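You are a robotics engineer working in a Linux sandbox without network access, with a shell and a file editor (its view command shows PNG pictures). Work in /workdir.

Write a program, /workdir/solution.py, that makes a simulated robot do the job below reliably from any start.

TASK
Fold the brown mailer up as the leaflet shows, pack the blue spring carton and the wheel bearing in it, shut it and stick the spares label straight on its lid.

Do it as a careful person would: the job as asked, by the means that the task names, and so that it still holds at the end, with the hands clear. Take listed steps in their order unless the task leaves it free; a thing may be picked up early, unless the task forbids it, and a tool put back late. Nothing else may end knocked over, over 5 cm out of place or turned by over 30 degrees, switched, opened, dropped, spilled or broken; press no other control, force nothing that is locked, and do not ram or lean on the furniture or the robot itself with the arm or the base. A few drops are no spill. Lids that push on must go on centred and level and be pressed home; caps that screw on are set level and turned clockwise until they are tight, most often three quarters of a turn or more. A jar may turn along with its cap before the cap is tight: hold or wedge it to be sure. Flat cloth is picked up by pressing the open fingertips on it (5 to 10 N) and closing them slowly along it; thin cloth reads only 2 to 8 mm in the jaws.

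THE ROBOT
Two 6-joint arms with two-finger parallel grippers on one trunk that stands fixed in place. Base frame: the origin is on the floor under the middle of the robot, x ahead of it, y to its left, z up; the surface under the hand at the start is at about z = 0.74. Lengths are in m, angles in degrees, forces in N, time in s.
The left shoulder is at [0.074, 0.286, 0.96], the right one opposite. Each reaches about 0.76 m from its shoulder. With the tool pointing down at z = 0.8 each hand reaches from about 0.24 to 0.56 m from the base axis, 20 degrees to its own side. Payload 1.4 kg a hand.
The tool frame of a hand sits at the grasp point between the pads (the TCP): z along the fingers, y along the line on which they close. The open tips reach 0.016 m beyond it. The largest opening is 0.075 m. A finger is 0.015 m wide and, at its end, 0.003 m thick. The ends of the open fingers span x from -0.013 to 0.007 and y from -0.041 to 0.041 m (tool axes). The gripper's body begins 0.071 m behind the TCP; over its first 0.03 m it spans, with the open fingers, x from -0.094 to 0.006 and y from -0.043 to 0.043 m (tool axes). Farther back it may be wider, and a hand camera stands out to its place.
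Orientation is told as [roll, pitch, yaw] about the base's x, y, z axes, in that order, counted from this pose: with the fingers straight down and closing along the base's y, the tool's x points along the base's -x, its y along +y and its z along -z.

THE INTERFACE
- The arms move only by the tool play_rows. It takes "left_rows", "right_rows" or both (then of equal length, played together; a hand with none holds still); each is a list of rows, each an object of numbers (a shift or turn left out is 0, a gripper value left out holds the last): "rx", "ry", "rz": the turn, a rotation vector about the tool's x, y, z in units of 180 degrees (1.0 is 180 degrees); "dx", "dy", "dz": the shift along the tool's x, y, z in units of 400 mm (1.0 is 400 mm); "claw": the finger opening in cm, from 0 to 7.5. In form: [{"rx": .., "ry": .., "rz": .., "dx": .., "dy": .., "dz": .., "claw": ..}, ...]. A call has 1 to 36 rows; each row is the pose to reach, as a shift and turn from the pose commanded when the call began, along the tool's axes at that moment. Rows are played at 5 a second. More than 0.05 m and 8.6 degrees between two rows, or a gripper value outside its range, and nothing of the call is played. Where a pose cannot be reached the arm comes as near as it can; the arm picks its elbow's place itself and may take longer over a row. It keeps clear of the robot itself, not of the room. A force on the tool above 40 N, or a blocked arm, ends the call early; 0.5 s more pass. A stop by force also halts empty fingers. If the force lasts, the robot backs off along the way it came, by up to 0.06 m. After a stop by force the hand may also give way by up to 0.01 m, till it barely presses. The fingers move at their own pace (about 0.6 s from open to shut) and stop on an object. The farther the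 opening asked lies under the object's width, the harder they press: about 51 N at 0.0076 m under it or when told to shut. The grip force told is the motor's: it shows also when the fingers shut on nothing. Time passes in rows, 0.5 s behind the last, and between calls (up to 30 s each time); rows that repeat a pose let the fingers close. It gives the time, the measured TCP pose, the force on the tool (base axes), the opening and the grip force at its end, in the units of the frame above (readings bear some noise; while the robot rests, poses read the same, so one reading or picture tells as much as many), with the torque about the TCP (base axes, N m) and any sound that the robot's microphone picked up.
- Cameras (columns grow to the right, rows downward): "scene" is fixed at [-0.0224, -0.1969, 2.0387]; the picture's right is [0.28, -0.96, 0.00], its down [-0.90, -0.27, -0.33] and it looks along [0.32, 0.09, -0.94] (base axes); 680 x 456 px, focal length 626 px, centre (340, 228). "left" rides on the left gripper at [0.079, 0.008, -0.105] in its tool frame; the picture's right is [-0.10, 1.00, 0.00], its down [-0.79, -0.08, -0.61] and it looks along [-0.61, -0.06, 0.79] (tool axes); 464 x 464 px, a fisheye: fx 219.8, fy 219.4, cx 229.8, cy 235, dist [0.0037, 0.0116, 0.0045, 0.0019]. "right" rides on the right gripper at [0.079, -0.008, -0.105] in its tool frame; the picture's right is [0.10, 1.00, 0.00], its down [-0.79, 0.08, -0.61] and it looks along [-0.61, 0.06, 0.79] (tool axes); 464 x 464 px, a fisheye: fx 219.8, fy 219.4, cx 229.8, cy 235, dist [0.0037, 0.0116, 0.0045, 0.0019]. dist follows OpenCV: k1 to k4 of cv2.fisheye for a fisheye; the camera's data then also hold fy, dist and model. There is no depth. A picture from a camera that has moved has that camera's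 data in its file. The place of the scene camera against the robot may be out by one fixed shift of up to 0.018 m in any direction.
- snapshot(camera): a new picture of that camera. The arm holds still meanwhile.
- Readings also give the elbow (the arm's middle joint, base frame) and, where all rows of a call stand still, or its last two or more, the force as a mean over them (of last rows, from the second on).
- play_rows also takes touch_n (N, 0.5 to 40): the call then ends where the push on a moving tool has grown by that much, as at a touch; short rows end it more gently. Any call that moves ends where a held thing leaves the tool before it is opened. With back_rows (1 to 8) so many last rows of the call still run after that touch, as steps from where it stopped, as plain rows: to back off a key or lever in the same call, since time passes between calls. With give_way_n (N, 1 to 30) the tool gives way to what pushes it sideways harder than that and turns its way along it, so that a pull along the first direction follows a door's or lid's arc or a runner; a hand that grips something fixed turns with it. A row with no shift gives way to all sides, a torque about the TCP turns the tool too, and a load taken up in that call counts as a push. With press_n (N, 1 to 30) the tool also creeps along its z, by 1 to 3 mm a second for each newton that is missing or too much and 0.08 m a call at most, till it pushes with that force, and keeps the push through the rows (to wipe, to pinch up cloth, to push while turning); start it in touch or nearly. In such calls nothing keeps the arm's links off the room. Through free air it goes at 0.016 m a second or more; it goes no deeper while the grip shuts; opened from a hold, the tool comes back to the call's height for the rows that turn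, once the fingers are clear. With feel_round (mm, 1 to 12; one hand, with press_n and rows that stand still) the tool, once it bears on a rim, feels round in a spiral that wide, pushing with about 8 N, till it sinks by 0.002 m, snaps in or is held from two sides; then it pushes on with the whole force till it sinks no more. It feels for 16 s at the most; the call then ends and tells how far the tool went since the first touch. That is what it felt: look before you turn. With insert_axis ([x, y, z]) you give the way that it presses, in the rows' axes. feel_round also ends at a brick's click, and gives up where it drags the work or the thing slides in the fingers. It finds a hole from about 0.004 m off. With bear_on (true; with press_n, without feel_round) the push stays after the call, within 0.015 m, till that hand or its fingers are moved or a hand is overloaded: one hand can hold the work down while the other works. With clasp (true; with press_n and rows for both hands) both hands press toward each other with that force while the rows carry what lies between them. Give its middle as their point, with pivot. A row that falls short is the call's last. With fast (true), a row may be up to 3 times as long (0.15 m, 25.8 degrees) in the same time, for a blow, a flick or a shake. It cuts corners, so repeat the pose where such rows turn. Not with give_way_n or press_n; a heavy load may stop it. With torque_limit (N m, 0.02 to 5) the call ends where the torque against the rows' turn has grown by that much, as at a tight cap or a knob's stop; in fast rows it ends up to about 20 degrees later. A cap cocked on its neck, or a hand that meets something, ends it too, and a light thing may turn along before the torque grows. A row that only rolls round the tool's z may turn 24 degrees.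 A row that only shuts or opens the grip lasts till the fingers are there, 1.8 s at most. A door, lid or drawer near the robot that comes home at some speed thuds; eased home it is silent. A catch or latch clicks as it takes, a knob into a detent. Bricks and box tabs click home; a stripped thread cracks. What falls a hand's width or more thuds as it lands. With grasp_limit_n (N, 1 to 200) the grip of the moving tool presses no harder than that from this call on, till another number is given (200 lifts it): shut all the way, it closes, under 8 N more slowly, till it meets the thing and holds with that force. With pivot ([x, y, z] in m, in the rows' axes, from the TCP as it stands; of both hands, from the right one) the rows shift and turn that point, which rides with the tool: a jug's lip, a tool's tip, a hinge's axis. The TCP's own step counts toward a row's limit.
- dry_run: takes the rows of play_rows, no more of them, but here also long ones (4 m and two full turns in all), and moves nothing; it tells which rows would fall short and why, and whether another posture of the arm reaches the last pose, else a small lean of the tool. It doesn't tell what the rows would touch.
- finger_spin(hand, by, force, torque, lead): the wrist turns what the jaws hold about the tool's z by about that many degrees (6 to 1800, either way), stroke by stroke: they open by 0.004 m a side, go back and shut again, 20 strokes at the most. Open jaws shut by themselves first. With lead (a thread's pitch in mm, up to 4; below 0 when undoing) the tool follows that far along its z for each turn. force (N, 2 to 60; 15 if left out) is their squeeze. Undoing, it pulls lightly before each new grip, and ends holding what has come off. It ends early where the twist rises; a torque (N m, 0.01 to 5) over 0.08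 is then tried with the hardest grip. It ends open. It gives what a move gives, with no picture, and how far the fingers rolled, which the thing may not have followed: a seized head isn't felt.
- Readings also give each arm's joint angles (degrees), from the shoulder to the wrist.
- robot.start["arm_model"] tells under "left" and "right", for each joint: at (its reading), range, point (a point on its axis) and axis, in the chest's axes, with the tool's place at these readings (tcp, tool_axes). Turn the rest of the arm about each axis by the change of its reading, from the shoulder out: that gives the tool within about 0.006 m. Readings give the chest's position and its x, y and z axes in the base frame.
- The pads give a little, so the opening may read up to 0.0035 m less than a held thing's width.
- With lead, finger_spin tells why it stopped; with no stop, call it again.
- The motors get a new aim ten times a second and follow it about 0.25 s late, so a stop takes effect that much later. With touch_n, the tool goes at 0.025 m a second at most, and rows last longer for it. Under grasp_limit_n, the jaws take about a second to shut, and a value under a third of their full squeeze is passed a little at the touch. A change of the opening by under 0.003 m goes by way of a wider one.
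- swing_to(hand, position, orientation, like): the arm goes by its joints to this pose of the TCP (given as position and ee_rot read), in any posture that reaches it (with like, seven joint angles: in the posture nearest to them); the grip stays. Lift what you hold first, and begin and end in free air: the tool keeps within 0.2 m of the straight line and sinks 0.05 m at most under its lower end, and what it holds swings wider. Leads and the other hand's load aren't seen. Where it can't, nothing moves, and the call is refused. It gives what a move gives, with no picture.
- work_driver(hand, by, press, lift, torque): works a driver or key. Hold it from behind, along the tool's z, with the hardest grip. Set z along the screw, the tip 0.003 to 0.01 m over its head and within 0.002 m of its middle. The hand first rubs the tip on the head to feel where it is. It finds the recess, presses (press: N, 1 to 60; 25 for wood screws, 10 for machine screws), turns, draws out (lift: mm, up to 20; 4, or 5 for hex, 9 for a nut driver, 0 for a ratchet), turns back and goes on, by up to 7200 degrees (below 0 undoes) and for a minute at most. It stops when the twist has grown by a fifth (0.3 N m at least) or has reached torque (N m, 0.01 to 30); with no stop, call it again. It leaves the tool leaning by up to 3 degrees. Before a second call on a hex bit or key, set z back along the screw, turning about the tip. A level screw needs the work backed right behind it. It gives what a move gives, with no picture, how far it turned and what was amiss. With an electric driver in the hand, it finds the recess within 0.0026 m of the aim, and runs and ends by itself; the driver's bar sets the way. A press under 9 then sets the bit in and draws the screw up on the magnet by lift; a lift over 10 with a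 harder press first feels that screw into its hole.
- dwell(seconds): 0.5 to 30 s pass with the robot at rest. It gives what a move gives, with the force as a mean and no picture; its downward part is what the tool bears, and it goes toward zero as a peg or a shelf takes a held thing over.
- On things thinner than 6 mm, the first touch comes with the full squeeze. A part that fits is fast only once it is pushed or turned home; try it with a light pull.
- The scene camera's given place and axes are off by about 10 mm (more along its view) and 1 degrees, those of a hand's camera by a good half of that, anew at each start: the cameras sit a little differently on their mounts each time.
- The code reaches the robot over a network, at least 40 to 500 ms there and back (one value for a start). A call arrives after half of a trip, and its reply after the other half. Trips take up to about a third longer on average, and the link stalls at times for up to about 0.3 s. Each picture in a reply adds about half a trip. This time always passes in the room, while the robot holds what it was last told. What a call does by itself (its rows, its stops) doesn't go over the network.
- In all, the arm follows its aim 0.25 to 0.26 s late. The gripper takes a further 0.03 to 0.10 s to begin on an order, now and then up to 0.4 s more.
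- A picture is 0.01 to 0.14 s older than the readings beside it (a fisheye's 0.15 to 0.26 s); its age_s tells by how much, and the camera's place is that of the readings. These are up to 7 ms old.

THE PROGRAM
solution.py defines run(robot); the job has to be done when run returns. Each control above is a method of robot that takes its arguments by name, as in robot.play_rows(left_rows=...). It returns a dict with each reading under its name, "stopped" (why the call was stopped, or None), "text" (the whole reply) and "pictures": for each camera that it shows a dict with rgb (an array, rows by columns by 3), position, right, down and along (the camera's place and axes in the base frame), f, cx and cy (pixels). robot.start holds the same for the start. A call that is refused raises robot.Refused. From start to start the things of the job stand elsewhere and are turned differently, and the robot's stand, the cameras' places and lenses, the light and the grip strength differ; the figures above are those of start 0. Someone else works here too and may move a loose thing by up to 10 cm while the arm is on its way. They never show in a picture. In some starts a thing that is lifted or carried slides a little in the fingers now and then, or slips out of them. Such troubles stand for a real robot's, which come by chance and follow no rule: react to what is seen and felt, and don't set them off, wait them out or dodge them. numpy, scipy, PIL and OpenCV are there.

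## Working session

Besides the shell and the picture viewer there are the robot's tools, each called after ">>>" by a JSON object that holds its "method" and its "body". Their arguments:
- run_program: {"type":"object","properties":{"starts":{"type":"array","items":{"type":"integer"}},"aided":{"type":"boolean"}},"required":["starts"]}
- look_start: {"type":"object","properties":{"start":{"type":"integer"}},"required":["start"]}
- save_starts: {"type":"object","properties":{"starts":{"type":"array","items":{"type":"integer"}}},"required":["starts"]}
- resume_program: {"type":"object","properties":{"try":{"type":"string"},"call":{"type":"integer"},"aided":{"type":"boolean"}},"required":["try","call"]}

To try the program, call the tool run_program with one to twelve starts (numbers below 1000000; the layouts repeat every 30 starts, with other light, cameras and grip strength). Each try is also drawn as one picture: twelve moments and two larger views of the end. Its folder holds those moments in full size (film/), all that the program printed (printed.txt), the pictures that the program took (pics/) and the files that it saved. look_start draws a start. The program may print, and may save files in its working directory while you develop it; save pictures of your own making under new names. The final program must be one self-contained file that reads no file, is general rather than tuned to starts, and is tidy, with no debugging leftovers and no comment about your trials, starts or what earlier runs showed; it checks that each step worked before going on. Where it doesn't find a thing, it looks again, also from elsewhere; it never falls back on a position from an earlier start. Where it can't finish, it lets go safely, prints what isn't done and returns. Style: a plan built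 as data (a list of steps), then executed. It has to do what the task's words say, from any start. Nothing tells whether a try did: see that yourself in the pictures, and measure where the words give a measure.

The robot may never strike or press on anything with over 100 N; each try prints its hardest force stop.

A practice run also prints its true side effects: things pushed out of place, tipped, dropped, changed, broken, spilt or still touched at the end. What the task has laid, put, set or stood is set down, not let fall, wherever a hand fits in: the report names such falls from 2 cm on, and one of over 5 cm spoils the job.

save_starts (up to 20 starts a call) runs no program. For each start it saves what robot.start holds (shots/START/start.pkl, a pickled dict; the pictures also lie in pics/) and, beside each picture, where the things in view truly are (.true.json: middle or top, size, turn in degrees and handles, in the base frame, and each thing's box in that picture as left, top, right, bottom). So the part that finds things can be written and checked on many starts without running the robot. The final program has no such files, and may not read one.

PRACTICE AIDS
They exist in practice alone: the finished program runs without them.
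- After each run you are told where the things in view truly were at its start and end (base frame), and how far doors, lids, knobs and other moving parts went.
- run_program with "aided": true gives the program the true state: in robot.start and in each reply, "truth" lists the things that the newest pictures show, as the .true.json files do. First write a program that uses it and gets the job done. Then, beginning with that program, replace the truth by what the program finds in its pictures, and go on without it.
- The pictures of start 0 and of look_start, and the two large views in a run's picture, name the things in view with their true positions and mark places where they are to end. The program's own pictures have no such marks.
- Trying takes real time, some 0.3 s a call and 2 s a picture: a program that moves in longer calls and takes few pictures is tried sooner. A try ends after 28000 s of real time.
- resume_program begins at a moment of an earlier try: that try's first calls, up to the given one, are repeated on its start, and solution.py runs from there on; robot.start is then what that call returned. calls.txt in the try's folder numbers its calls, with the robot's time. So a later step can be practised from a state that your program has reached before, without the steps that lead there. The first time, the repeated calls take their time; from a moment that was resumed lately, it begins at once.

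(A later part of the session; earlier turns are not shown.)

```bash
cd /workdir && cat src/rig.py src/spots.py
```

```text
# ---------------------------------------------------------- moving the hands

class Spot:
    """Where a hand is to be, what it pushes with there, how far it is open, and how the mailer then is."""

    def __init__(self, pose, point=(0, 0, TIP), force=(0, 0, 0), claw=None, box=None, folds=None, touch=()):
        self.pose, self.point, self.force = pose, np.asarray(point, float), np.asarray(force, float)
        self.claw, self.box, self.folds, self.touch = claw, box, folds or {}, touch


def other(side):
    return SIDES[1 - SIDES.index(side)]


class Rig:
    """The two arms and the cameras, commanded in true places."""

    def __init__(self, robot):
        self.robot, self.reply = robot, robot.start
        self.world = World(robot.start)
        self.aim = {s: self.joints(s) for s in SIDES}
        self.things, self.whites, self.clicks = {}, {}, 0
        self.holder = self.held_box = self.load = None

    def joints(self, side):
        return self.world.chains[side].solve(tool_reading(self.reply, side))

    def tool(self, side):
        return self.world.true_tool(side, self.joints(side))

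    def gap(self, side):
        return self.reply[side + "_finger_gap"]

    def command(self, side, spot, q=None):
        """Joint aims that put the hand on the spot, leaning into the spot's force."""
        q = self.world.readings_for(side, spot.pose) if q is None else q
        wrench = np.r_[spot.force, np.cross(spot.pose[:3, :3] @ spot.point, spot.force)]
        return q + np.degrees(self.world.chains[side].jacobian(q)[1].T @ wrench / STIFFNESS)

    def balls(self, side, q=None, gap=None, aim=None):
        """An arm's balls where they truly are, and where the robot's own guard takes them to be."""
        chain, gap = self.world.chains[side], self.gap(side) if gap is None else gap
        q, aim = (self.joints(side), self.aim[side]) if q is None else (q, q if aim is None else aim)
        return arm_balls(chain, q, self.world.true_tool(side, q), gap), arm_balls(chain, aim, chain.forward(aim), gap)

    def room(self, balls, mate, panels, touch=None):
        """The least distance from an arm to anything else, and to what.

        At work (touch names the panels that the fingers may meet) the table and the fingers need less of it.
        """
        centres = balls[0]
        card, table = BLANK.distances(panels, centres) - RADII, centres[:, 2] - RADII - TABLE
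        if touch is not None:
            lying = panels[:, 2, 2] > 0.995
            card += 0.012 * (lying[:, None] | IS_FINGER)
            card[np.outer(lying | [name in touch for name in BLANK.names], IS_FINGER)] = 1.0
            table = table[~IS_FINGER] + 0.012
        gaps = dict(zip(BLANK.names, card.min(1)), table=table.min(), trunk=min((trunk_distance(c) - RADII)[:-4].min() for c in balls))
        gaps.update({b.name: (b.distance(centres) - RADII + 0.012 * IS_FINGER * (b.name in (touch or ()))).min()
                     for b in self.things.values()})
        if mate is not None:
            gaps["other arm"] = min((cdist(own, others) - radii[:, None] - radii).min()
                                    for own, others, radii in zip(balls, mate, (RADII + 0.002, WIDE_RADII)))
        return min((gap, name) for name, gap in gaps.items())

    def reach(self, side, spot):
        """How well the joints allow a spot, a degree counting as 2 mm, and what limits it."""
        chain, q = self.world.chains[side], self.world.readings_for(side, spot.pose)
        aim = self.command(side, spot, q) if spot.force.any() else q
        slack = np.minimum(chain.slack(q), chain.slack(aim)) - (0, 0, 12, 0, 10, 0)
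        stretch = min(chain.spare(q), chain.spare(aim)) - 0.007
        return min((slack.min() * 0.002, f"joint {slack.argmin() + 1}"), (stretch, "full stretch")), q, aim

    def margin(self, side, spots, mate=None, least=-1.0):
        """How well a hand can work at these spots (m of room), and what limits it; gives up below least."""
        worst, gap, chain, postures = (1.0, ""), 0.03, self.world.chains[side], []
        for spot in spots:
            limit, q, aim = self.reach(side, spot)
            worst = min(worst, limit)
            postures.append((q, aim))
            if worst[0] < least:
                return worst
        for spot, (q, aim) in zip(spots, postures):
            gap = gap if spot.claw is None else spot.claw
            panels = self.world.supposing(spot.box, spot.folds)
            worst = min(worst, self.room(self.balls(side, q, gap, aim), mate, panels, spot.touch),
                        ((0.115 - apart(chain.forward(q), chain.forward(aim))[0]) / 2, "softness"))
            if worst[0] < least:
                break
        return worst

    def rows(self, side, aims, step, swing, by_joints=False):
        """Rows through joint aims (each with its opening), at most step (m) and swing (degrees) apart."""
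        chain, q, out = self.world.chains[side], self.aim[side], []
        for goal, claw in aims:
            goal = np.clip(goal, chain.limits[:, 0] + 1, chain.limits[:, 1] - 1)
            pose, end = chain.forward(q), chain.forward(goal)
            count = max(1, int(np.ceil(max(np.divide(apart(pose, end), (step, swing))))))
            while True:
                shares = np.arange(1, count + 1) / count
                poses = [chain.forward(q + s * (goal - q)) if by_joints else blend(pose, end, s) for s in shares]
                if all(d < min(0.049, 1.2 * step) and a < 8.4 for d, a in map(apart, [pose] + poses, poses)):
                    break
                count += 1
            out += [(p, claw) for p in poses]
            q = goal
        return out

    def play(self, paths, rest=1, **options):
        """Play rows for one hand or both; tells whether all of them were reached."""
        count = max(map(len, paths.values())) + rest
        paths = {s: rows + rows[-1:] * (count - len(rows)) for s, rows in paths.items()}
        for first in range(0, count, 36):
            call = {}
            for side, rows in paths.items():
                call[side + "_rows"] = []
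                for pose, claw in rows[first:first + 36]:
                    change = inverse(self.world.chains[side].forward(self.aim[side])) @ pose
                    values = (*change[:3, 3] / 0.4, *rotvec(change[:3, :3]) / np.pi)
                    row = dict(zip(("dx", "dy", "dz", "rx", "ry", "rz"), map(float, values)))
                    call[side + "_rows"].append(row if claw is None else {**row, "claw": float(claw) * 100})
            aims = {s: self.world.chains[s].solve(rows[first:first + 36][-1][0]) for s, rows in paths.items()}
            if not self.heed(self.robot.play_rows(**call, **options), aims):
                return False
        return True

    def heed(self, reply, aims):
        """Take in a reply. A stop makes both hands forget their aims, so the one that stood still gets its own back."""
        still = {s: q for s, q in self.aim.items() if s not in aims}
        short = [s for s in SIDES if reply["stopped"] or any(k.startswith(s + " hand out of reach") for k in reply)]
        self.reply, self.clicks = reply, self.clicks + reply.get("heard", "").count("click")
        self.aim.update({**aims, **{s: self.joints(s) for s in short}})
        if reply["stopped"] and len(still) == 1 and self.holder and self.holder.side in still:
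            self.play({s: self.rows(s, [(q, None)], 0.02, 5) for s, q in still.items()}, 0)
        return not short

    def dwell(self, seconds):
        self.heed(self.robot.dwell(seconds=seconds), {})

    def path(self, side, spots, step=0.03, swing=7.0):
        return self.rows(side, [(self.command(side, s), s.claw) for s in spots], step, swing)

    def move(self, side, spots, step=0.03, swing=7.0, rest=1, **options):
        return self.play({side: self.path(side, spots, step, swing)}, rest, **options)

    def settle(self, side, spot, tries=2):
        """Go to a spot, and make up for how far off it the hand comes to rest."""
        goal = carry(spot.pose, spot.point)
        self.move(side, [spot], 0.006, 3, 2)
        for _ in range(tries):
            miss = goal - carry(self.tool(side), spot.point)
            if np.linalg.norm(miss) > 0.002:
                spot.pose = frame(None, np.clip(miss, -0.01, 0.01)) @ spot.pose
                self.move(side, [spot], 0.006, 3, 2)
        return carry(spot.pose, spot.point) - goal

    def route(self, side, goal, gap, clear):
        """Joint postures that lead a hand through free air to the goal, or None."""
        chain, start = self.world.chains[side], self.joints(side)
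        mate, panels = self.balls(other(side)), self.world.panels()

        def room(q):
            return self.room(self.balls(side, q, gap), mate, panels)[0]

        ends = [(chain.forward(q), room(q)) for q in (start, goal)]

        def free(a, b):
            for share in np.linspace(0, 1, int(np.abs(b - a).max() / 3) + 2)[1:]:
                q = a + share * (b - a)
                need = min(clear, *(r - 0.002 + 0.25 * apart(pose, chain.forward(q))[0] for pose, r in ends))
                if room(q) < need:
                    return False
            return True

        def lifted(q, lift, draw):
            pose = chain.forward(q)
            q = chain.solve(frame(None, lift * UP - draw * pose[:3, 2]) @ pose)
            return np.clip(q, chain.limits[:, 0] + 4, chain.limits[:, 1] - 4)

        if free(start, goal):
            return [goal]
        ways = [(lift, draw) for lift in (0.0, 0.04, 0.09, 0.16, 0.24) for draw in (0.0, 0.05, 0.11)]
        outs = [q for q in (lifted(start, *w) for w in ways) if free(start, q)]
        ins = [q for q in (lifted(goal, *w) for w in ways) if free(q, goal)]
        home = chain.solve(parking(side))
        for via in ([], [lifted((start + home) / 2, 0.1, 0)], [home]):
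            for legs in sorted(([a, *via, b] for a in outs for b in ins),
                               key=lambda legs: np.abs(np.diff([start, *legs, goal], axis=0)).sum())[:60]:
                if all(map(free, legs, legs[1:])):
                    return legs + [goal]
        return None

    def travel(self, side, spot, rest=2, **options):
        """Take a hand to a spot through free air."""
        gap = max(self.gap(side), spot.claw or 0)
        for clear in (0.03, 0.014, 0.005):
            legs = self.route(side, self.command(side, spot), gap, clear)
            if legs:
                return self.play({side: self.rows(side, [(q, spot.claw) for q in legs], 0.04, 8.0, True)}, rest, **options)
        return False

    def shoot(self, camera):
        shot = Shot(self.robot.snapshot(camera=camera)["pictures"][camera], camera, self.world)
        self.world.arrive(shot)
        return self.prepare(shot)

    def prepare(self, shot):
        """Give a picture its true place and its white, and rule out the arms in it."""
        shot.pose = self.world.camera(shot)
        for side in SIDES:
            chain, (centres, _) = self.world.chains[side], self.balls(side)
            shot.hide(centres, RADII + (0.001 if side == shot.camera else 0.01))
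            shot.hide(np.linspace(centres[-1], chain.points[1], 7), np.full(7, 0.055))
        if shot.camera not in self.whites:
            self.whites[shot.camera] = shot.table_colour()
        shot.white = self.whites[shot.camera]
        return shot


def parking(side):
    sign = 1 if side == "left" else -1
    return frame(attitude(40 * sign, -15, 0), (0.33, 0.5 * sign, 0.96))


# ------------------------------------------------------ where the fingers go

Stance = namedtuple("Stance", "side name flip pitch along lag", defaults=[0.0])
Stick = namedtuple("Stick", "toward follow lean camera out up")
SIGN = {"left": -1, "right": 1}
LENGTH = {"front wall": 59.0, "tuck flap": 54.0, "left inner wall": 57.8, "right inner wall": 57.8}
SCOOP_LEAN, SCOOP_GAP, DEEP, UPRIGHT = 52.0, 30.0, 30.0, 88.0
LOWEST = 90 - SCOOP_LEAN
FLAP_BEND, TUCK_DEPTH, TUCK_GAP, BACKING = 104.0, 32.0, 44.0, 26.0
SKIN = np.array([(x, finger * (3 + 0.25 * s), 16 - s) for s in range(0, 76, 2) for finger in (-1, 0, 1)
                 for x in np.linspace(6, -2 - 0.77 * s, 5)]) / 1000
PACK_PITCH, ITEM_SQUEEZE, RAISED = -35.0, 30, 20.0
PACKED = {"carton": (-0.029, 0.005), "bearing": (0.031, 0.005)}
LABEL_PLACE = (0.017, 0.0, 0.0622)


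def settled(angle):
    """Where a crease comes to rest after it was bent this far."""
    return 0.565 * (angle - 9)


def raised(pose, millimetres):
    return frame(None, millimetres / 1000 * UP) @ pose


def assuming(spots, folds):
    for spot in spots:
        spot.folds = {**folds, **spot.folds}
    return spots


class Site:
    """Spots at a crease that lies on the table: u outward from it and z up, in mm.

    The stance tells which finger is the outer one, how the hand is pitched and where along the crease it works.
    """

    def __init__(self, box, stance):
        k = BLANK.index[stance.name]
        self.box, self.stance = box, stance
        across = stance.flip * BLANK.runs[k]
        self.frame = box @ frame(np.c_[np.cross(across, UP), across, UP], BLANK.pivots[k] * (1, 1, 0))

    def spot(self, u, z, lean=0.0, finger=0, gap=0.0, push=(0, 0), claw=None, folds=None, touch=None):
        """The middle of the fingertips, or the outer (1) or inner (-1) one, at u and z."""
        flip, pitch, along = self.stance[2:5]
        axes = turn((1, 0, 0), -flip * lean) @ attitude(pitch=pitch)
        point = np.array([0.004, flip * finger * gap / 2000, TIP])
        pose = self.frame @ frame(axes, np.array([along, flip * u, z]) / 1000 - axes @ point)
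        return Spot(pose, point, self.frame[:3, :3] @ (0, flip * push[0], push[1]),
                    None if claw is None else claw / 1000, self.box, folds, touch or (self.stance.name,))

    def on(self, angle, radius=DEEP, press=0.0, claw=None, folds=None):
        """The fingers along the flap as it stands at this angle."""
        cos, sin = cos_sin(angle)
        return self.spot(radius * cos, 1.5 + radius * sin, 90 - angle, push=(0, -press), claw=claw,
                         folds={self.stance.name: angle} if folds is None else folds)

    def prising(self, height, roll, gap, press=0.0, claw=None):
        return self.spot(LENGTH[self.stance.name] - 68, 3 + height, -roll, -1, gap, (0, -press), claw)

    def scooping(self, inside, height, push=0.0):
        return self.spot(LENGTH[self.stance.name] - inside, height, SCOOP_LEAN, 1, SCOOP_GAP, (-push, 0), SCOOP_GAP)

    def pick_up_path(self):
        return [self.prising(0, -3.5, 74, 21, 74), self.prising(0, 17, 60, 20, 60), self.scooping(-14, 4),
                self.scooping(14, 4), self.on(70, 45, 4, 3)]

    def bend_path(self, first, last):
        return [self.on(first, 72, claw=SCOOP_GAP)] + [self.on(a, press=4, claw=3) for a in steps(first, last, 35)]


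def handle(box, stance, wall=UPRIGHT, push=(0, 0), lag=None, lid=0.0, back=0.0, claw=None, flap=None):
    """The tuck flap between the fingers, with the back wall at this angle and the hand lag degrees further round."""
    lag = stance.lag if lag is None else lag
    flap = lag if flap is None else flap
    links = ((59.2, wall), (109.3, wall + lid), (DEEP, wall + lid + flap), (back, wall + lid + lag))
    u, z = sum(length * np.array(cos_sin(angle)) for length, angle in links)
    return Site(box, stance._replace(name="back wall")).spot(
        u, 1.5 + z, 90 - wall - lid - lag, push=push, claw=claw,
        folds={"back wall": wall, "lid": lid, "tuck flap": flap}, touch=("tuck flap",))


def holding(box, stance, press=0.0, wall=UPRIGHT):
    """A hand that has the mailer by its front wall, by its tuck flap or by a finished side wall."""
    if stance.name == "front wall":
        return Site(box, stance).on(wall, press=press)
    if stance.name == "tuck flap":
        return handle(box, stance, wall, (0, -press))
    return astride(box, stance, 0, press)


def side_panels(side):
    return [f"{side} {n}" for n in ("outer wall", "wall top", "inner wall", "front ear", "back ear")]


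def astride(box, stance, back=0.0, press=0.0, claw=None):
    """The fingers on both sides of a finished side wall, or drawn back from there."""
    spot = Site(box, stance).spot(-3.4, DEEP, push=(0, -press), claw=claw, touch=side_panels(stance.name.split()[0]))
    spot.pose = spot.pose @ frame(None, (0, 0, -back / 1000))
    return spot


def floor_finger(box, yaw, pitch, along, height, press=0.0):
    """The shut fingers over the middle of the floor, pointing down and toward the lid."""
    axes, point = attitude(90 + yaw, pitch), np.array([0.004, 0, TIP])
    pose = box @ frame(axes, np.array([along, -6 - 0.6 * max(height - 16, 0), height]) / 1000 - axes @ point)
    return Spot(pose, point, -press * UP, 0.0, box, None, ("floor",))


def sweeping(world, box, name, stick, angle, off=0.0, push=0.0, folds=None):
    """The shut fingers against the outside of an ear or a wing that stands at this angle."""
    sign, k = SIGN[name.split()[0]], BLANK.index[name]
    toward, camera = stick.toward - stick.follow * max(angle, 0), stick.camera
    if sign < 0:
        toward, camera = 180 - toward, 180 - camera
    cos, sin = cos_sin(toward)
    axes = box[:3, :3] @ turn((-sin, cos, 0), stick.lean) @ attitude(camera + 180)
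    folds = {**(folds or {}), name: angle}
    panel = world.supposing(box, folds)[k]
    pose = frame(axes, carry(panel, (sign * stick.out / 1000, stick.up / 1000, 0)) - axes @ (0.002, 0, TIP))
    skin = carry(inverse(panel) @ pose, SKIN)
    depth = skin[BLANK.panel_at(skin) == k, 2].max(initial=0.0) + off / 1000
    return Spot(frame(None, -depth * panel[:3, 2]) @ pose, force=push * panel[:3, 2], claw=0, box=box, folds=folds,
                touch=(name,))


STICKS = {"front ear": [Stick(-35, 0, 28, -80, 127, -85)],
          "back ear": [Stick(-8, 0.45, 53, -95, 127, 85)],
          "lid wing": [Stick(t, f, lean, camera, 120, 180) for lean in (55, 68, 42) for t, f in ((0, 0.45), (-20, 0.3))
                       for camera in (-95, -60)]}


def tipped(box, side, angle):
    """The mailer stood up on the crease of one side."""
    return box @ about((0, SIGN[side], 0), (SIGN[side] * 0.0933, 0, CARD / 2), angle)


class Roll:
    """The spots of one hand that stands a side wall up and rolls it over the ears."""

    def __init__(self, box, side, pitch=-34):
        self.site = Site(box, Stance(side, f"{side} outer wall", -SIGN[side], pitch, 0))
        self.names = side_panels(side)

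    def spot(self, u, z, lean, finger, gap, folds, push=(0, 0), claw=None):
        return self.site.spot(u, z, lean, finger, gap, push, gap if claw is None else claw,
                              dict(zip(self.names, folds)), self.names)

    def under(self, angle, flap, radius=104.0, push=1.2):
        cos, sin = cos_sin(angle)
        return self.spot(radius * cos + 4 * sin, radius * sin - 4 * cos, np.interp(angle, (40, 88), (38, 45)), 0, 0,
                         (max(flap, angle + 5), 0, 0), (-push * sin, push * cos))

    def opening(self):
        return [self.spot(9, 96, 45, 0, 0, (88, 0, 0), (-1.2, 0))] + [
            self.spot(3, 94, 45, -1, gap, (90, 0, 0), (-1.5, 0)) for gap in (12, 24, 36, 48, 60)]

    def over(self):
        return [self.spot(-12, 94, 45, -1, 60, (90, 10, 10), (-3, -1)),
                self.spot(-26, 88, 45, -1, 60, (90, 20, 20), (-3, -2)),
                self.spot(2.5, 35, 45, 1, 60, (90, 35, 35), (-2, -3))]

    def down(self):
        return [self.spot(2.5, z, lean, 1, gap, (90, fold, fold), (-1, -3))
                for lean, gap, z, fold in ((30, 52, 32, 48), (15, 46, 28, 62), (0, 40, 23, 72))]

    def shutting(self):
        return [self.spot(2, 21, 0, 1, gap, (90, 90, 90), (0, -1)) for gap in (34, 27, 21)] + [
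            self.spot(2, 21, 0, 1, 9, (90, 90, 90), claw=0)]

    def seating(self, claw):
        return self.spot(-3.4, 16, 0, 0, 0, (90, 90, 90), (0, -5 if claw == 0 else 0), claw)

    def leaving(self):
        spots = [self.spot(u, z, lean, 0, 34, (90, 90, 90)) for u, z, lean in ((-3, 18, 0), (-3, 50, 7), (-6, 82, 22))]
        for spot, forward in zip(spots, (0, 0.012, 0.012)):
            spot.pose = frame(None, -forward * self.site.box[:3, 1]) @ spot.pose
        return spots

    def topping(self, height, press=0.0):
        """The side of the shut fingers across the top of the wall."""
        return self.spot(-21, 60 + height, 52, 0, 0, (90, 90, 90), (0, -press))

    def outline(self):
        return [self.under(10, 20, 145, 0), self.under(45, 20), self.opening()[-1], self.over()[-1], *self.down()[1:]]


def straddling(box, stance, wall, lid, flap, gap=TUCK_GAP, axis=None, off=0.0):
    """The front fingertip on the outside of the tuck flap, pushing as its crease and the lid's need it.

    Unless the fingers' angle is given (as axis, 90 being upright), the back fingertip lies on the lid.
    """
    up, along, over = (np.array(cos_sin(a)) for a in (wall, wall + lid, wall + lid + flap))
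    outward, top = np.array([over[1], -over[0]]), np.array([along[1], -along[0]])
    corner = (0, 1.5) + 59.2 * up + 109.3 * along
    tip = corner + TUCK_DEPTH * over + (1.5 + off) * outward
    if axis is None:
        axis = wall + lid - 90 + np.degrees(np.arcsin(((corner - tip) @ top + 1.5) / gap))
    tip += 3 * max(np.dot(cos_sin(axis + 90), -outward), 0) * outward
    bent, leaning = 3.1 * max(flap - settled(FLAP_BEND), 0), 150 * min(lid / 9, 1) + 0.4 * lid
    cos, sin = cos_sin(flap)
    push = -bent / TUCK_DEPTH * outward + (leaning - bent * (1 + 109.3 * cos / TUCK_DEPTH)) / (109.3 * sin) * over
    return Site(box, stance).spot(*tip, 90 - axis, -1, gap, push * (off == 0), gap,
                                  {"back wall": wall, "lid": lid, "tuck flap": flap}, ("tuck flap", "lid"))


def on_lid(box, stance, lid, axis, gap, height=0.0, press=0.0):
    """The back fingertip on the front of the lid, whose flap is in the mailer."""
    cos, sin = cos_sin(lid)
    u, z = (-80 * sin + (1.5 + height) * cos, 60.7 + 80 * cos + (1.5 + height) * sin)
    return Site(box, stance).spot(u, z, 90 - axis, 1, gap, (-press * cos, -press * sin), gap,
                                  {"back wall": 90, "lid": lid, "tuck flap": np.interp(lid, (70, 90), (97, 88))},
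                                  ("tuck flap", "lid"))


def backing(box, stance, off=0.0, height=0.0, press=0.0):
    """The open hand behind the back wall, with its fingertips on the table."""
    return Site(box, stance).spot(BACKING + off, height, -2, -1, 74, (0, -press), 74, touch=("back wall", "lid"))


def dabbing(label, yaw, x, y, height, press=0.0):
    """The shut fingers on a point of the label (mm from its middle)."""
    axes, point = attitude(yaw, -35), np.array([0.005, 0, TIP])
    return Spot(frame(axes, carry(label, np.array([x, y, height]) / 1000) - axes @ point), point, -press * UP, 0, touch=("lid",))


def grip_on(name, yaw, pitch, short=0.0, roll=0.0):
    """The hand's pose in an item's frame, perhaps short of its middle and leaning to one side."""
    axes = turn(UP, yaw) @ turn((1, 0, 0), roll) @ attitude(0, pitch)
    low = 0.0035 + 0.035 * abs(cos_sin(roll)[1]) - ITEMS[name][2] / 2
    return frame(axes, low * UP - axes @ (0.004, 0, TIP) + axes[:, 0] * (1, 1, 0) * (0.004 + short))


class Tab(Site):
    """Spots at the free end of the label: u outward from that end and z over the label, in mm."""

    def __init__(self, label, stance):
        self.box, self.stance = None, stance
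        across = np.array([0.0, -stance.flip, 0.0])
        self.frame = label @ frame(np.c_[np.cross(across, UP), across, UP], (0, -LABEL[1] / 2, 0))

    def taking(self, lean):
        """From the free air in front of the feeder, round the label's end, and off with it."""
        way = ((22, 22 * cos_sin(lean)[0], 30), (2, 2, 30), (-11, 0, 30), (-8, 7, 0), (0, 14, 0), (15, 34, 0), (25, 90, 0))
        return [self.spot(u, z, lean, claw=claw, touch=("feeder",) * (u < 5)) for u, z, claw in way]

    def laying(self, lean):
        """Down till the label's far half lies on the lid, and away from its end."""
        way = ((-21, 90, 0), (-21, 40, 0), (-20, 17, 0), (-20, 19, 16), (-5, 21, 16), (8, 32, 16), (12, 80, 16))
        return [self.spot(u, z, lean, claw=claw, touch=("lid",)) for u, z, claw in way]
```

```bash
cd /workdir && cat src/push.py src/moves.py
```

```text
# ------------------------------------------------ pushing the flat blank into place

BALANCE, FRICTION_RADIUS = np.array([0.0, 0.049, 0.0]), 0.14
STROKE = np.arange(0.0, 0.201, 0.02)
SLIDE_PRESS = 2.3


def planar(points):
    return points[..., 0] + 1j * points[..., 1]


def spatial(points, height=TABLE):
    return np.stack([points.real, points.imag, np.full(np.shape(points), height)], -1)


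def push_points():
    """Points on the blank's free edges with room for a fingertip, each with its inward direction."""
    for panel, outline in enumerate(BLANK.outlines):
        ends = planar(outline)
        for a, b in zip(ends, np.roll(ends, -1)):
            way, count = (b - a) / abs(b - a), int(abs(b - a) / 0.03 + 0.2)
            for point, inward in product(a + (b - a) * (np.arange(count) + 0.5) / max(count, 1), (1j * way, -1j * way)):
                before = point - inward * np.add.outer((0.003, 0.012, 0.024), (-0.009j, 0.009j))
                if (BLANK.panel_at(spatial(before)) < 0).all():
                    yield panel, point - planar(BALANCE), inward


class Stroke:
    """A fingertip's path along with the blank's motion, all from the blank's point of balance and in its axes."""

    def __init__(self, panel, point, inward, slant):
        force = inward * np.exp(1j * np.radians(slant))
        spin = (point.conjugate() * force).imag / FRICTION_RADIUS ** 2 + 1e-4
        pole = 1j * force / spin
        self.turns = spin / abs(force + 1j * spin * point) * STROKE
        self.shifts = pole * (1 - np.exp(1j * self.turns))
        self.tips = pole + (point - pole) * np.exp(1j * self.turns)
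        self.ways, self.panel, self.inward = np.gradient(self.tips), panel, inward

    def after(self, box, count):
        middle = frame(None, BALANCE)
        return box @ middle @ frame(turn(UP, np.degrees(self.turns[count])), spatial(self.shifts[count], 0)) @ inverse(middle)

    def spots(self, box, axes, count):
        """Down behind the edge, along the table and up again."""
        tips = np.r_[self.tips[0] - 0.015 * self.inward, self.tips[:count + 1]] - 0.004 * self.inward
        tips = carry(box, BALANCE + spatial(tips, 0))
        ways = np.diff(tips, axis=0) / np.linalg.norm(np.diff(tips, axis=0), axis=1, keepdims=True)
        back = tips[-1] - 0.006 * ways[-1]
        return [sliding(axes, tips[0] + 0.018 * UP), sliding(axes, tips[0]), sliding(axes, tips[0], 0 * UP),
                *(sliding(axes, tip, way) for tip, way in zip(tips[1:], ways)),
                sliding(axes, back), sliding(axes, back + 0.04 * UP)]


def sliding(axes, tip, way=None):
    """The shut fingertips at a place; if given a way, sliding lightly along the table."""
    point = np.array([0.003, 0, TIP])
    return Spot(frame(axes, tip - axes @ point), point, 0 * UP if way is None else SLIDE_PRESS * (way - UP), 0, touch=())


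def trails(chain, spot, ways):
    """Whether friction lifts the fingertip rather than digs it in, for each of these ways."""
    jac = chain.jacobian(chain.solve(spot.pose))[1]
    jac = jac[:3] + np.cross(jac[3:].T, spot.pose[:3, :3] @ spot.point).T
    give = jac / STIFFNESS @ jac.T
    return give[2, 2] - ways @ give[2] > 0.0025


def push_attitudes(chain, tip, yaws=(0,)):
    bearing = np.degrees(np.angle(planar(tip - chain.points[0])))
    return [attitude(bearing + yaw, pitch, roll) for yaw in yaws for roll in (0, 18, -18) for pitch in (-12, -35, 8)]


class Grid:
    """Values at evenly spaced points of the table's plane, in layers."""

    def __init__(self, low, high, step, layers):
        self.low, self.step = low, step
        self.points = np.add.outer(np.arange(low.real, high.real, step), 1j * np.arange(low.imag, high.imag, step))
        self.values = np.zeros((layers, *self.points.shape), "f4")

    def coordinates(self, angles, points):
        cells = (points - self.low) / self.step
        return np.broadcast_arrays(angles / (2 * np.pi) % 1 * len(self.values), cells.real, cells.imag)

    def index(self, angles, points):
        return np.ravel_multi_index([np.rint(c).astype(int) for c in self.coordinates(angles, points)], self.values.shape,
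                                    ("wrap", "clip", "clip"))

    def at(self, angles, points):
        return self.values.ravel()[self.index(angles, points)]


class PushPlan:
    """For each place of the flat blank, how many pushes it is from one where the left hand can pick up the tuck flap."""

    def __init__(self, rig):
        self.rig = rig
        self.strokes = [Stroke(*edge, slant) for edge in push_points() for slant in (-11, 11)]
        self.rim = planar(BLANK.points[BLANK.neighbour < 0][::5] - BALANCE)
        self.free = Grid(-0.6j, 0.95 + 0.7j, 0.005, 1)
        points = spatial(self.free.points)
        self.free.values[0] = np.min([points[..., 0] - 0.09, *(b.distance(points) for b in rig.things.values())], 0)
        self.reach = {side: self.reach_map(side) for side in SIDES}
        self.cost = Grid(0.22 - 0.24j, 0.64 + 0.34j, 0.02, 36)
        angles, places = np.broadcast_arrays(np.radians(np.arange(0, 360, 10))[:, None, None], self.cost.points)
        room = self.room(angles, places).ravel()
        goal = self.goals(angles, places, room.reshape(places.shape) > 0.01)
        prices, ends = [], []
        for stroke in self.strokes:
            turned, moved, reached = self.follow(stroke, angles[..., None], places[..., None])
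            index = self.cost.index(turned, moved)
            prices.append(self.price(room[index], reached[0] | reached[1])[..., 2::2].astype("f4"))
            ends.append(index[..., 2::2].astype("i4"))
        prices, ends = np.concatenate(prices, -1), np.concatenate(ends, -1)
        rest = 2.5 * np.abs(places - planar(carry(rig.station, BALANCE))) + np.abs(wrap(np.degrees(angles) - heading(rig.station))) / 100
        values = ended = np.where(goal, rest, 40.0)
        for _ in range(14):
            self.cost.values[:] = np.minimum(gaussian_filter(values, 0.6, mode=("wrap", "nearest", "nearest")), values + 1.2)
            values = np.minimum(ended, (prices + self.cost.values.ravel()[ends]).min(-1))

    def reach_map(self, side):
        """Where, and in which of eight directions, a hand can slide its fingertips."""
        grid, chain = Grid(0.16 - 0.56j, 0.8 + 0.6j, 0.04, 8), self.rig.world.chains[side]
        ways = spatial(np.exp(2j * np.pi * np.arange(8) / 8), 0)
        for cell in np.argwhere(self.rig.on_table(spatial(grid.points)) > 0):
            tip, good = spatial(grid.points[tuple(cell)]), grid.values[(slice(None), *cell)]
            for axes in push_attitudes(chain, tip):
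                spot = sliding(axes, tip)
                if not good.all() and self.rig.margin(side, [spot], None, 0.008)[0] > 0.008:
                    good[trails(chain, spot, ways)] = 1
        return grid

    def room(self, angles, places):
        """How far the blank is from the other things, or from tipping off the table."""
        rims = places[..., None] + np.exp(1j * angles[..., None]) * self.rim
        return np.minimum(self.free.at(0, rims).min(-1), self.rig.on_table(spatial(places)) - 0.035)

    def goals(self, angles, places, free):
        yaws = np.rint(wrap(np.degrees(angles)))
        edges = np.round((places + 0.23j * np.exp(1j * angles)) / 0.03) * 0.03

        @cache
        def good(edge, yaw):
            box = placed(edge.real, edge.imag, yaw) @ frame(None, (0, -0.279, 0))
            return self.rig.pick_up_way(box, "tuck flap", ("left",), 0.016, 0.016) is not None

        goal = free & (np.abs(yaws + 5) < 30) & (edges.imag > 0.14) & (edges.real > 0.33)
        goal[goal] = [good(*state) for state in zip(edges[goal], yaws[goal])]
        return goal

    def follow(self, stroke, angle, place):
        """The blank's turns and places along a stroke, and how far each hand can go with it."""
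        axes = np.exp(1j * angle)
        reached = [np.minimum.accumulate(self.reach[side].at(angle + np.angle(stroke.ways), place + axes * stroke.tips) > 0, -1)
                   for side in SIDES]
        return angle + stroke.turns, place + axes * stroke.shifts, reached

    @staticmethod
    def price(room, reached):
        """What a stroke costs up to each of its points, from the room along it."""
        least = np.minimum.accumulate(room, -1)
        allowed = reached & (least >= np.minimum(0.005, room[..., :1] - 0.004))
        return np.where(allowed, 0.7 + 2.5 * STROKE + 40 * np.clip(np.minimum(0.03, room[..., :1]) - least, 0, None), 99)

    def options(self, box):
        """The pushes that can be made from here, the best first: cost, hand, stroke and its last point."""
        angle, place, out = np.radians(heading(box)), planar(carry(box, BALANCE)), []
        for stroke in self.strokes:
            turned, moved, reached = self.follow(stroke, angle, place)
            left = map_coordinates(self.cost.values, self.cost.coordinates(turned, moved), order=1, mode="grid-wrap")
            for side, reach in zip(SIDES, reached):
                costs = self.price(self.room(turned, moved), True) + left + 0.7 * ~reach
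                out += [(costs[k], side, stroke, k) for k in range(1, len(STROKE)) if costs[k] < 35]
        return sorted(out, key=lambda option: option[0])


# ------------------------------------------------------------- working the card

SURPRISE = 45.0


class Fail(Exception):
    """A step can't be done."""


class Hands(Rig):
    """The moves that the steps of the job are made of."""

    def choose(self, options, judge, enough=0.025, least=0.002):
        """The first option with room enough, else the one with the most; None if none has any."""
        best, most = None, (least, "none")
        for option in options:
            room = judge(option, most[0])
            if room[0] > most[0]:
                best, most = option, room
            if room[0] >= enough:
                break
        self.chosen = most
        return best

    @staticmethod
    def worst(least, *tests):
        """The least room of several tests, taken in turn till one falls below least."""
        out = (1.0, "")
        for test in tests:
            out = min(out, test())
            if out[0] < least:
                break
        return out

    def balls_at(self, side, spot, gap=0.003):
        return self.balls(side, self.world.readings_for(side, spot.pose), spot.claw or gap, self.command(side, spot))

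    def fits(self, boxes, folds=None):
        """The least distance of the mailer, at these places, from the other things."""
        rims = np.vstack([BLANK.rim(self.world.supposing(box, folds or {}))[::2] for box in boxes])
        return min([(trunk_distance(rims).min(), "trunk")] + [(b.distance(rims).min(), b.name) for b in self.things.values()])

    def on_table(self, points):
        """How far points lie inside the table's near edge."""
        return carry(inverse(self.table), points)[..., 0]

    def pick_up_way(self, box, name, sides, enough=0.025, least=0.002):
        """The stance in which a hand can pick up a flat flap, if there is one."""
        def judge(stance, least):
            spots = Site(box, stance).pick_up_path()
            tip = Site(box, stance).spot(LENGTH[name] + 6, 0).pose[:3, 3]
            return min(self.margin(stance.side, spots, None, least), (2 * self.on_table(tip), "table's edge"))

        alongs = (35, -35, 60, -60) if name == "front wall" else (0,)
        return self.choose(self.stances(name, (-15, -25, -5), alongs, sides), judge, enough, least)

    def site(self, stance):
        return Site(self.world.box(), stance)

    def stances(self, name, pitches, alongs=(0,), sides=SIDES):
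        return [Stance(s, name, f, p, a) for p, a, s, f in product(pitches, alongs, sides, (1, -1))]

    def look(self, camera):
        """Take a picture and fit the mailer and the arm to it."""
        shot = self.shoot(camera)
        self.fit(shot)
        return shot

    def fit(self, shot):
        world = self.world
        fit = follow_edges(world, shot)
        if fit.share < 0.8 or fit.surprise > SURPRISE:
            x = world.moved(locate(shot, mailer_looks(world), world.box(), 0.13, 40, 2).pose)
            fits = [follow_edges(w, shot, x, 10) for w in (world, world.loosened(0.05, 15))]
            fit = max([fit, *fits], key=lambda f: (f.count > 25) * f.share - f.surprise / SURPRISE / 10)
        shot.fit, shot.found = fit, fit.count > 25 and fit.share > 0.6
        if shot.found:
            world.absorb(fit.x, fit.cov)
            shot.pose = world.camera(shot)
        return shot.found

    def expect(self, folds, spread):
        for name, angle in folds.items():
            self.world.put_fold(name, angle, spread)

    def go(self, side, spot, rest=2):
        if not self.travel(side, spot, rest):
            raise Fail(f"the {side} hand can't get to its place")

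    def arrive(self, side, place):
        """Go to a spot that is given against the mailer; tells whether the view from there finds the mailer unmoved."""
        spot = place()
        self.go(side, spot)
        self.find_mailer(side)
        return np.less(apart(place().pose, spot.pose), (0.025, 12)).all() and apart(self.tool(side), spot.pose)[0] < 0.04

    def park(self, side):
        if apart(self.tool(side), parking(side))[0] > 0.05:
            self.go(side, Spot(parking(side)), 0)

    def shifted(self, side, up=0.0, back=0.0, claw=None):
        """The hand's present pose, raised and drawn back along its fingers (mm)."""
        tool = self.tool(side)
        return Spot(frame(None, (up * UP - back * tool[:3, 2]) / 1000) @ tool, claw=None if claw is None else claw / 1000)

    def insist(self, side, spots, *args, **options):
        """A move through which the card may spring from between the fingers, which stops a call."""
        for spot in spots:
            self.move(side, [spot], *args, **options) or self.move(side, [spot], *args, **options)

    def holds_card(self, side):
        return 0.001 < self.gap(side) < 0.005

    def holds_wall(self, side):
        return 0.005 < self.gap(side) < 0.014

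    def prise(self, stance, roll):
        """Pinch a flat flap's edge against a finger pressed on its crease, and tilt it up a little."""
        side = stance.side
        self.go(side, self.site(stance).prising(14, -3.5, 74, claw=74))
        self.look(side)
        site = self.site(stance)
        if self.move(side, [site.prising(0, -3.5, 74), site.prising(0, -3.5, 74, 21)], 0.006, 2.5):
            self.move(side, [site.prising(0, -3.5, 70, 21, 0)], rest=4, grasp_limit_n=16)
            for angle in (8, roll):
                if self.gap(side) > 0.04:
                    self.move(side, [site.prising(0, angle, self.gap(side) * 1000, 22.5 - 0.19 * angle)], 0.012, 5, 0)
        self.move(side, [self.shifted(side, 3, 0, 74), self.shifted(side, 3, 12), self.shifted(side, 10, 30)], 0.015, 4)
        self.world.loosen_box(0.004, 1.5)
        self.expect({stance.name: max(5.0, self.world.fold(stance.name))}, 4)

    def scoop(self, stance):
        """Slide the lower finger under a prised flap's edge, shut, and turn the flap up."""
        side = stance.side
        self.go(side, self.site(stance).scooping(-14, 14))
        self.look(side)
        self.move(side, [self.site(stance).scooping(-8, 4.5)], 0.004, 2.5)
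        self.look(side)
        site, radius = self.site(stance), LENGTH[stance.name] - 11
        self.move(side, [site.scooping(8, 4, 1), site.scooping(14, 4.5, 1)], 0.004, 2.5)
        self.move(side, [site.spot(radius * 0.83, radius * 0.6, SCOOP_LEAN, claw=0)], rest=4, grasp_limit_n=200)
        if self.holds_card(side):
            self.move(side, [site.on(a, radius, 4) for a in steps(LOWEST, 72, 10)], 0.015)
            self.expect({stance.name: 30}, 8)
        self.move(side, [site.on(42, radius, 1), site.on(42, radius, claw=36), site.on(42, 75)], 0.015)
        self.world.loosen_box(0.008, 2.5)

    def grasp(self, stance):
        """Take a raised flap deep between the fingers."""
        side = stance.side
        angle = max(LOWEST, self.world.fold(stance.name))
        self.go(side, self.site(stance).on(angle, 74, claw=SCOOP_GAP, folds={}))
        self.look(side)
        site, angle = self.site(stance), max(LOWEST, self.world.fold(stance.name))
        self.move(side, [site.on(angle, 70, folds={}), site.on(angle, folds={})], 0.012)
        self.move(side, [site.on(angle, claw=0)], rest=4, grasp_limit_n=200)
        if not self.holds_card(side):
            raise Fail(f"the {side} hand missed the {stance.name}")
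        self.holder, self.held_box = stance, site.box
        return site, angle

    def bend(self, site, first, last, press=4.0):
        return self.move(site.stance.side, [site.on(a, press=press) for a in steps(first, last, 10)], 0.015, rest=2)

    def release(self, site, angle):
        self.move(site.stance.side, [site.on(angle, DEEP + 2, claw=36), site.on(angle, 76)], 0.012)
        self.holder = None

    def handle_now(self, stance, back=0.0, claw=None):
        """The spot that takes the tuck flap where it stands, on the raised lid."""
        wall, lid, flap = map(self.world.fold, ("back wall", "lid", "tuck flap"))
        return handle(self.world.box(), stance, wall, lag=max(flap, 105 - wall - lid), lid=lid, back=back, claw=claw, flap=flap)

    def take_handle(self, stance, press=6.0):
        """Take the tuck flap on the raised lid and hold the back wall upright by it."""
        side = stance.side
        self.go(side, self.handle_now(stance, 55, 50))
        self.look(side)
        self.move(side, [self.handle_now(stance, 45), self.handle_now(stance)], 0.012)
        self.move(side, [self.handle_now(stance, claw=0)], rest=4, grasp_limit_n=200)
        if not self.holds_card(side):
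            raise Fail(f"the {side} hand missed the tuck flap")
        self.holder, self.held_box = stance, self.world.box()
        first = self.handle_now(stance)
        first.force = -press * UP
        self.move(side, [first], rest=1)
        self.world.loosen_box(0.006, 1.5)
        self.expect({"back wall": UPRIGHT, "lid": 0, "tuck flap": stance.lag}, 3)
        self.steady()

    def take_wall(self, stance):
        """Take the mailer by a finished side wall."""
        side = stance.side
        self.go(side, astride(self.world.box(), stance, 58, claw=40))
        self.look(side)
        box = self.world.box()
        self.move(side, [astride(box, stance, 50), astride(box, stance)], 0.012)
        self.move(side, [astride(box, stance, claw=0)], rest=7, grasp_limit_n=20)
        if not self.holds_wall(side):
            raise Fail(f"the {side} hand missed the side wall")
        self.holder, self.held_box = stance, box
        self.world.loosen_box(0.002, 1)

    def steady(self):
        """Press the held mailer down, see where it has come to lie, and bring its wall upright there."""
        self.hold_down()
        self.look("scene")
        slid = carry(inverse(self.held_box), self.world.box()[:3, 3])[1]
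        if abs(slid) > 0.002 and self.holder.name == "tuck flap":
            self.held_box = self.held_box @ frame(None, (0, slid, 0))
            self.hold_down()

    def hold_down(self, press=6.0, wall=UPRIGHT):
        self.move(self.holder.side, [holding(self.held_box, self.holder, press, wall)], 0.012, 5, 2)

    def let_go(self):
        side, stance = self.holder.side, self.holder
        self.hold_down(0)
        if stance.name == "front wall":
            self.release(Site(self.held_box, stance), UPRIGHT)
        elif stance.name != "tuck flap":
            self.move(side, [astride(self.held_box, stance, 2, claw=36), astride(self.held_box, stance, 58)], 0.012)
        else:
            self.move(side, [handle(self.held_box, stance, claw=56, back=3), handle(self.held_box, stance, back=55)], 0.012)
            self.expect({"back wall": 84, "lid": 2, "tuck flap": stance.lag - 4}, 5)
        self.holder = None
        self.world.loosen_box(0.002, 1)

    def shift_box(self, goal):
        """The holding hand slides the mailer to another place."""
        motion = goal @ inverse(self.world.box())
        if np.greater(apart(goal, self.world.box()), (0.008, 3)).any():
            start, self.held_box = self.held_box, motion @ self.held_box
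            way = [raised(blend(start, self.held_box, s), 2) for s in np.linspace(0, 1, 5)]
            self.move(self.holder.side, [holding(b, self.holder) for b in way + [self.held_box]], 0.015, 5)
            self.world.put_box(*goal[:2, 3], heading(goal), 0.007, 3)

    def sweep_path(self, box, name, stick, last, folds=None):
        return [sweeping(self.world, box, name, stick, a, 26 * (a == 0), folds=folds) for a in steps(0, last, 42)]

    def sweep(self, side, name, stick, last, push):
        """Push an ear or a wing round with the shut fingers, far enough for it to stay square."""
        def spot(angle, off=0.0, force=0.0):
            return sweeping(self.world, self.world.box(), name, stick, angle, off, force)

        self.go(side, spot(self.world.fold(name), 26))
        self.look(side)
        first = self.world.fold(name)
        self.move(side, [spot(first, 16), spot(first, 2)], 0.012)
        self.move(side, [spot(a, 0, push) for a in steps(first, 120, 12)], 0.012, 5, 0)
        self.move(side, [spot(a, 0, push) for a in steps(120, last, 12)[1:]], 0.012, 5, 12)
        self.move(side, [spot(a) for a in steps(last, 80, 14)] + [spot(80, 8)], 0.02, rest=0)
        self.move(side, [self.shifted(side, 30, 25)], 0.02)
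        self.expect({name: settled(last)}, 5)
```

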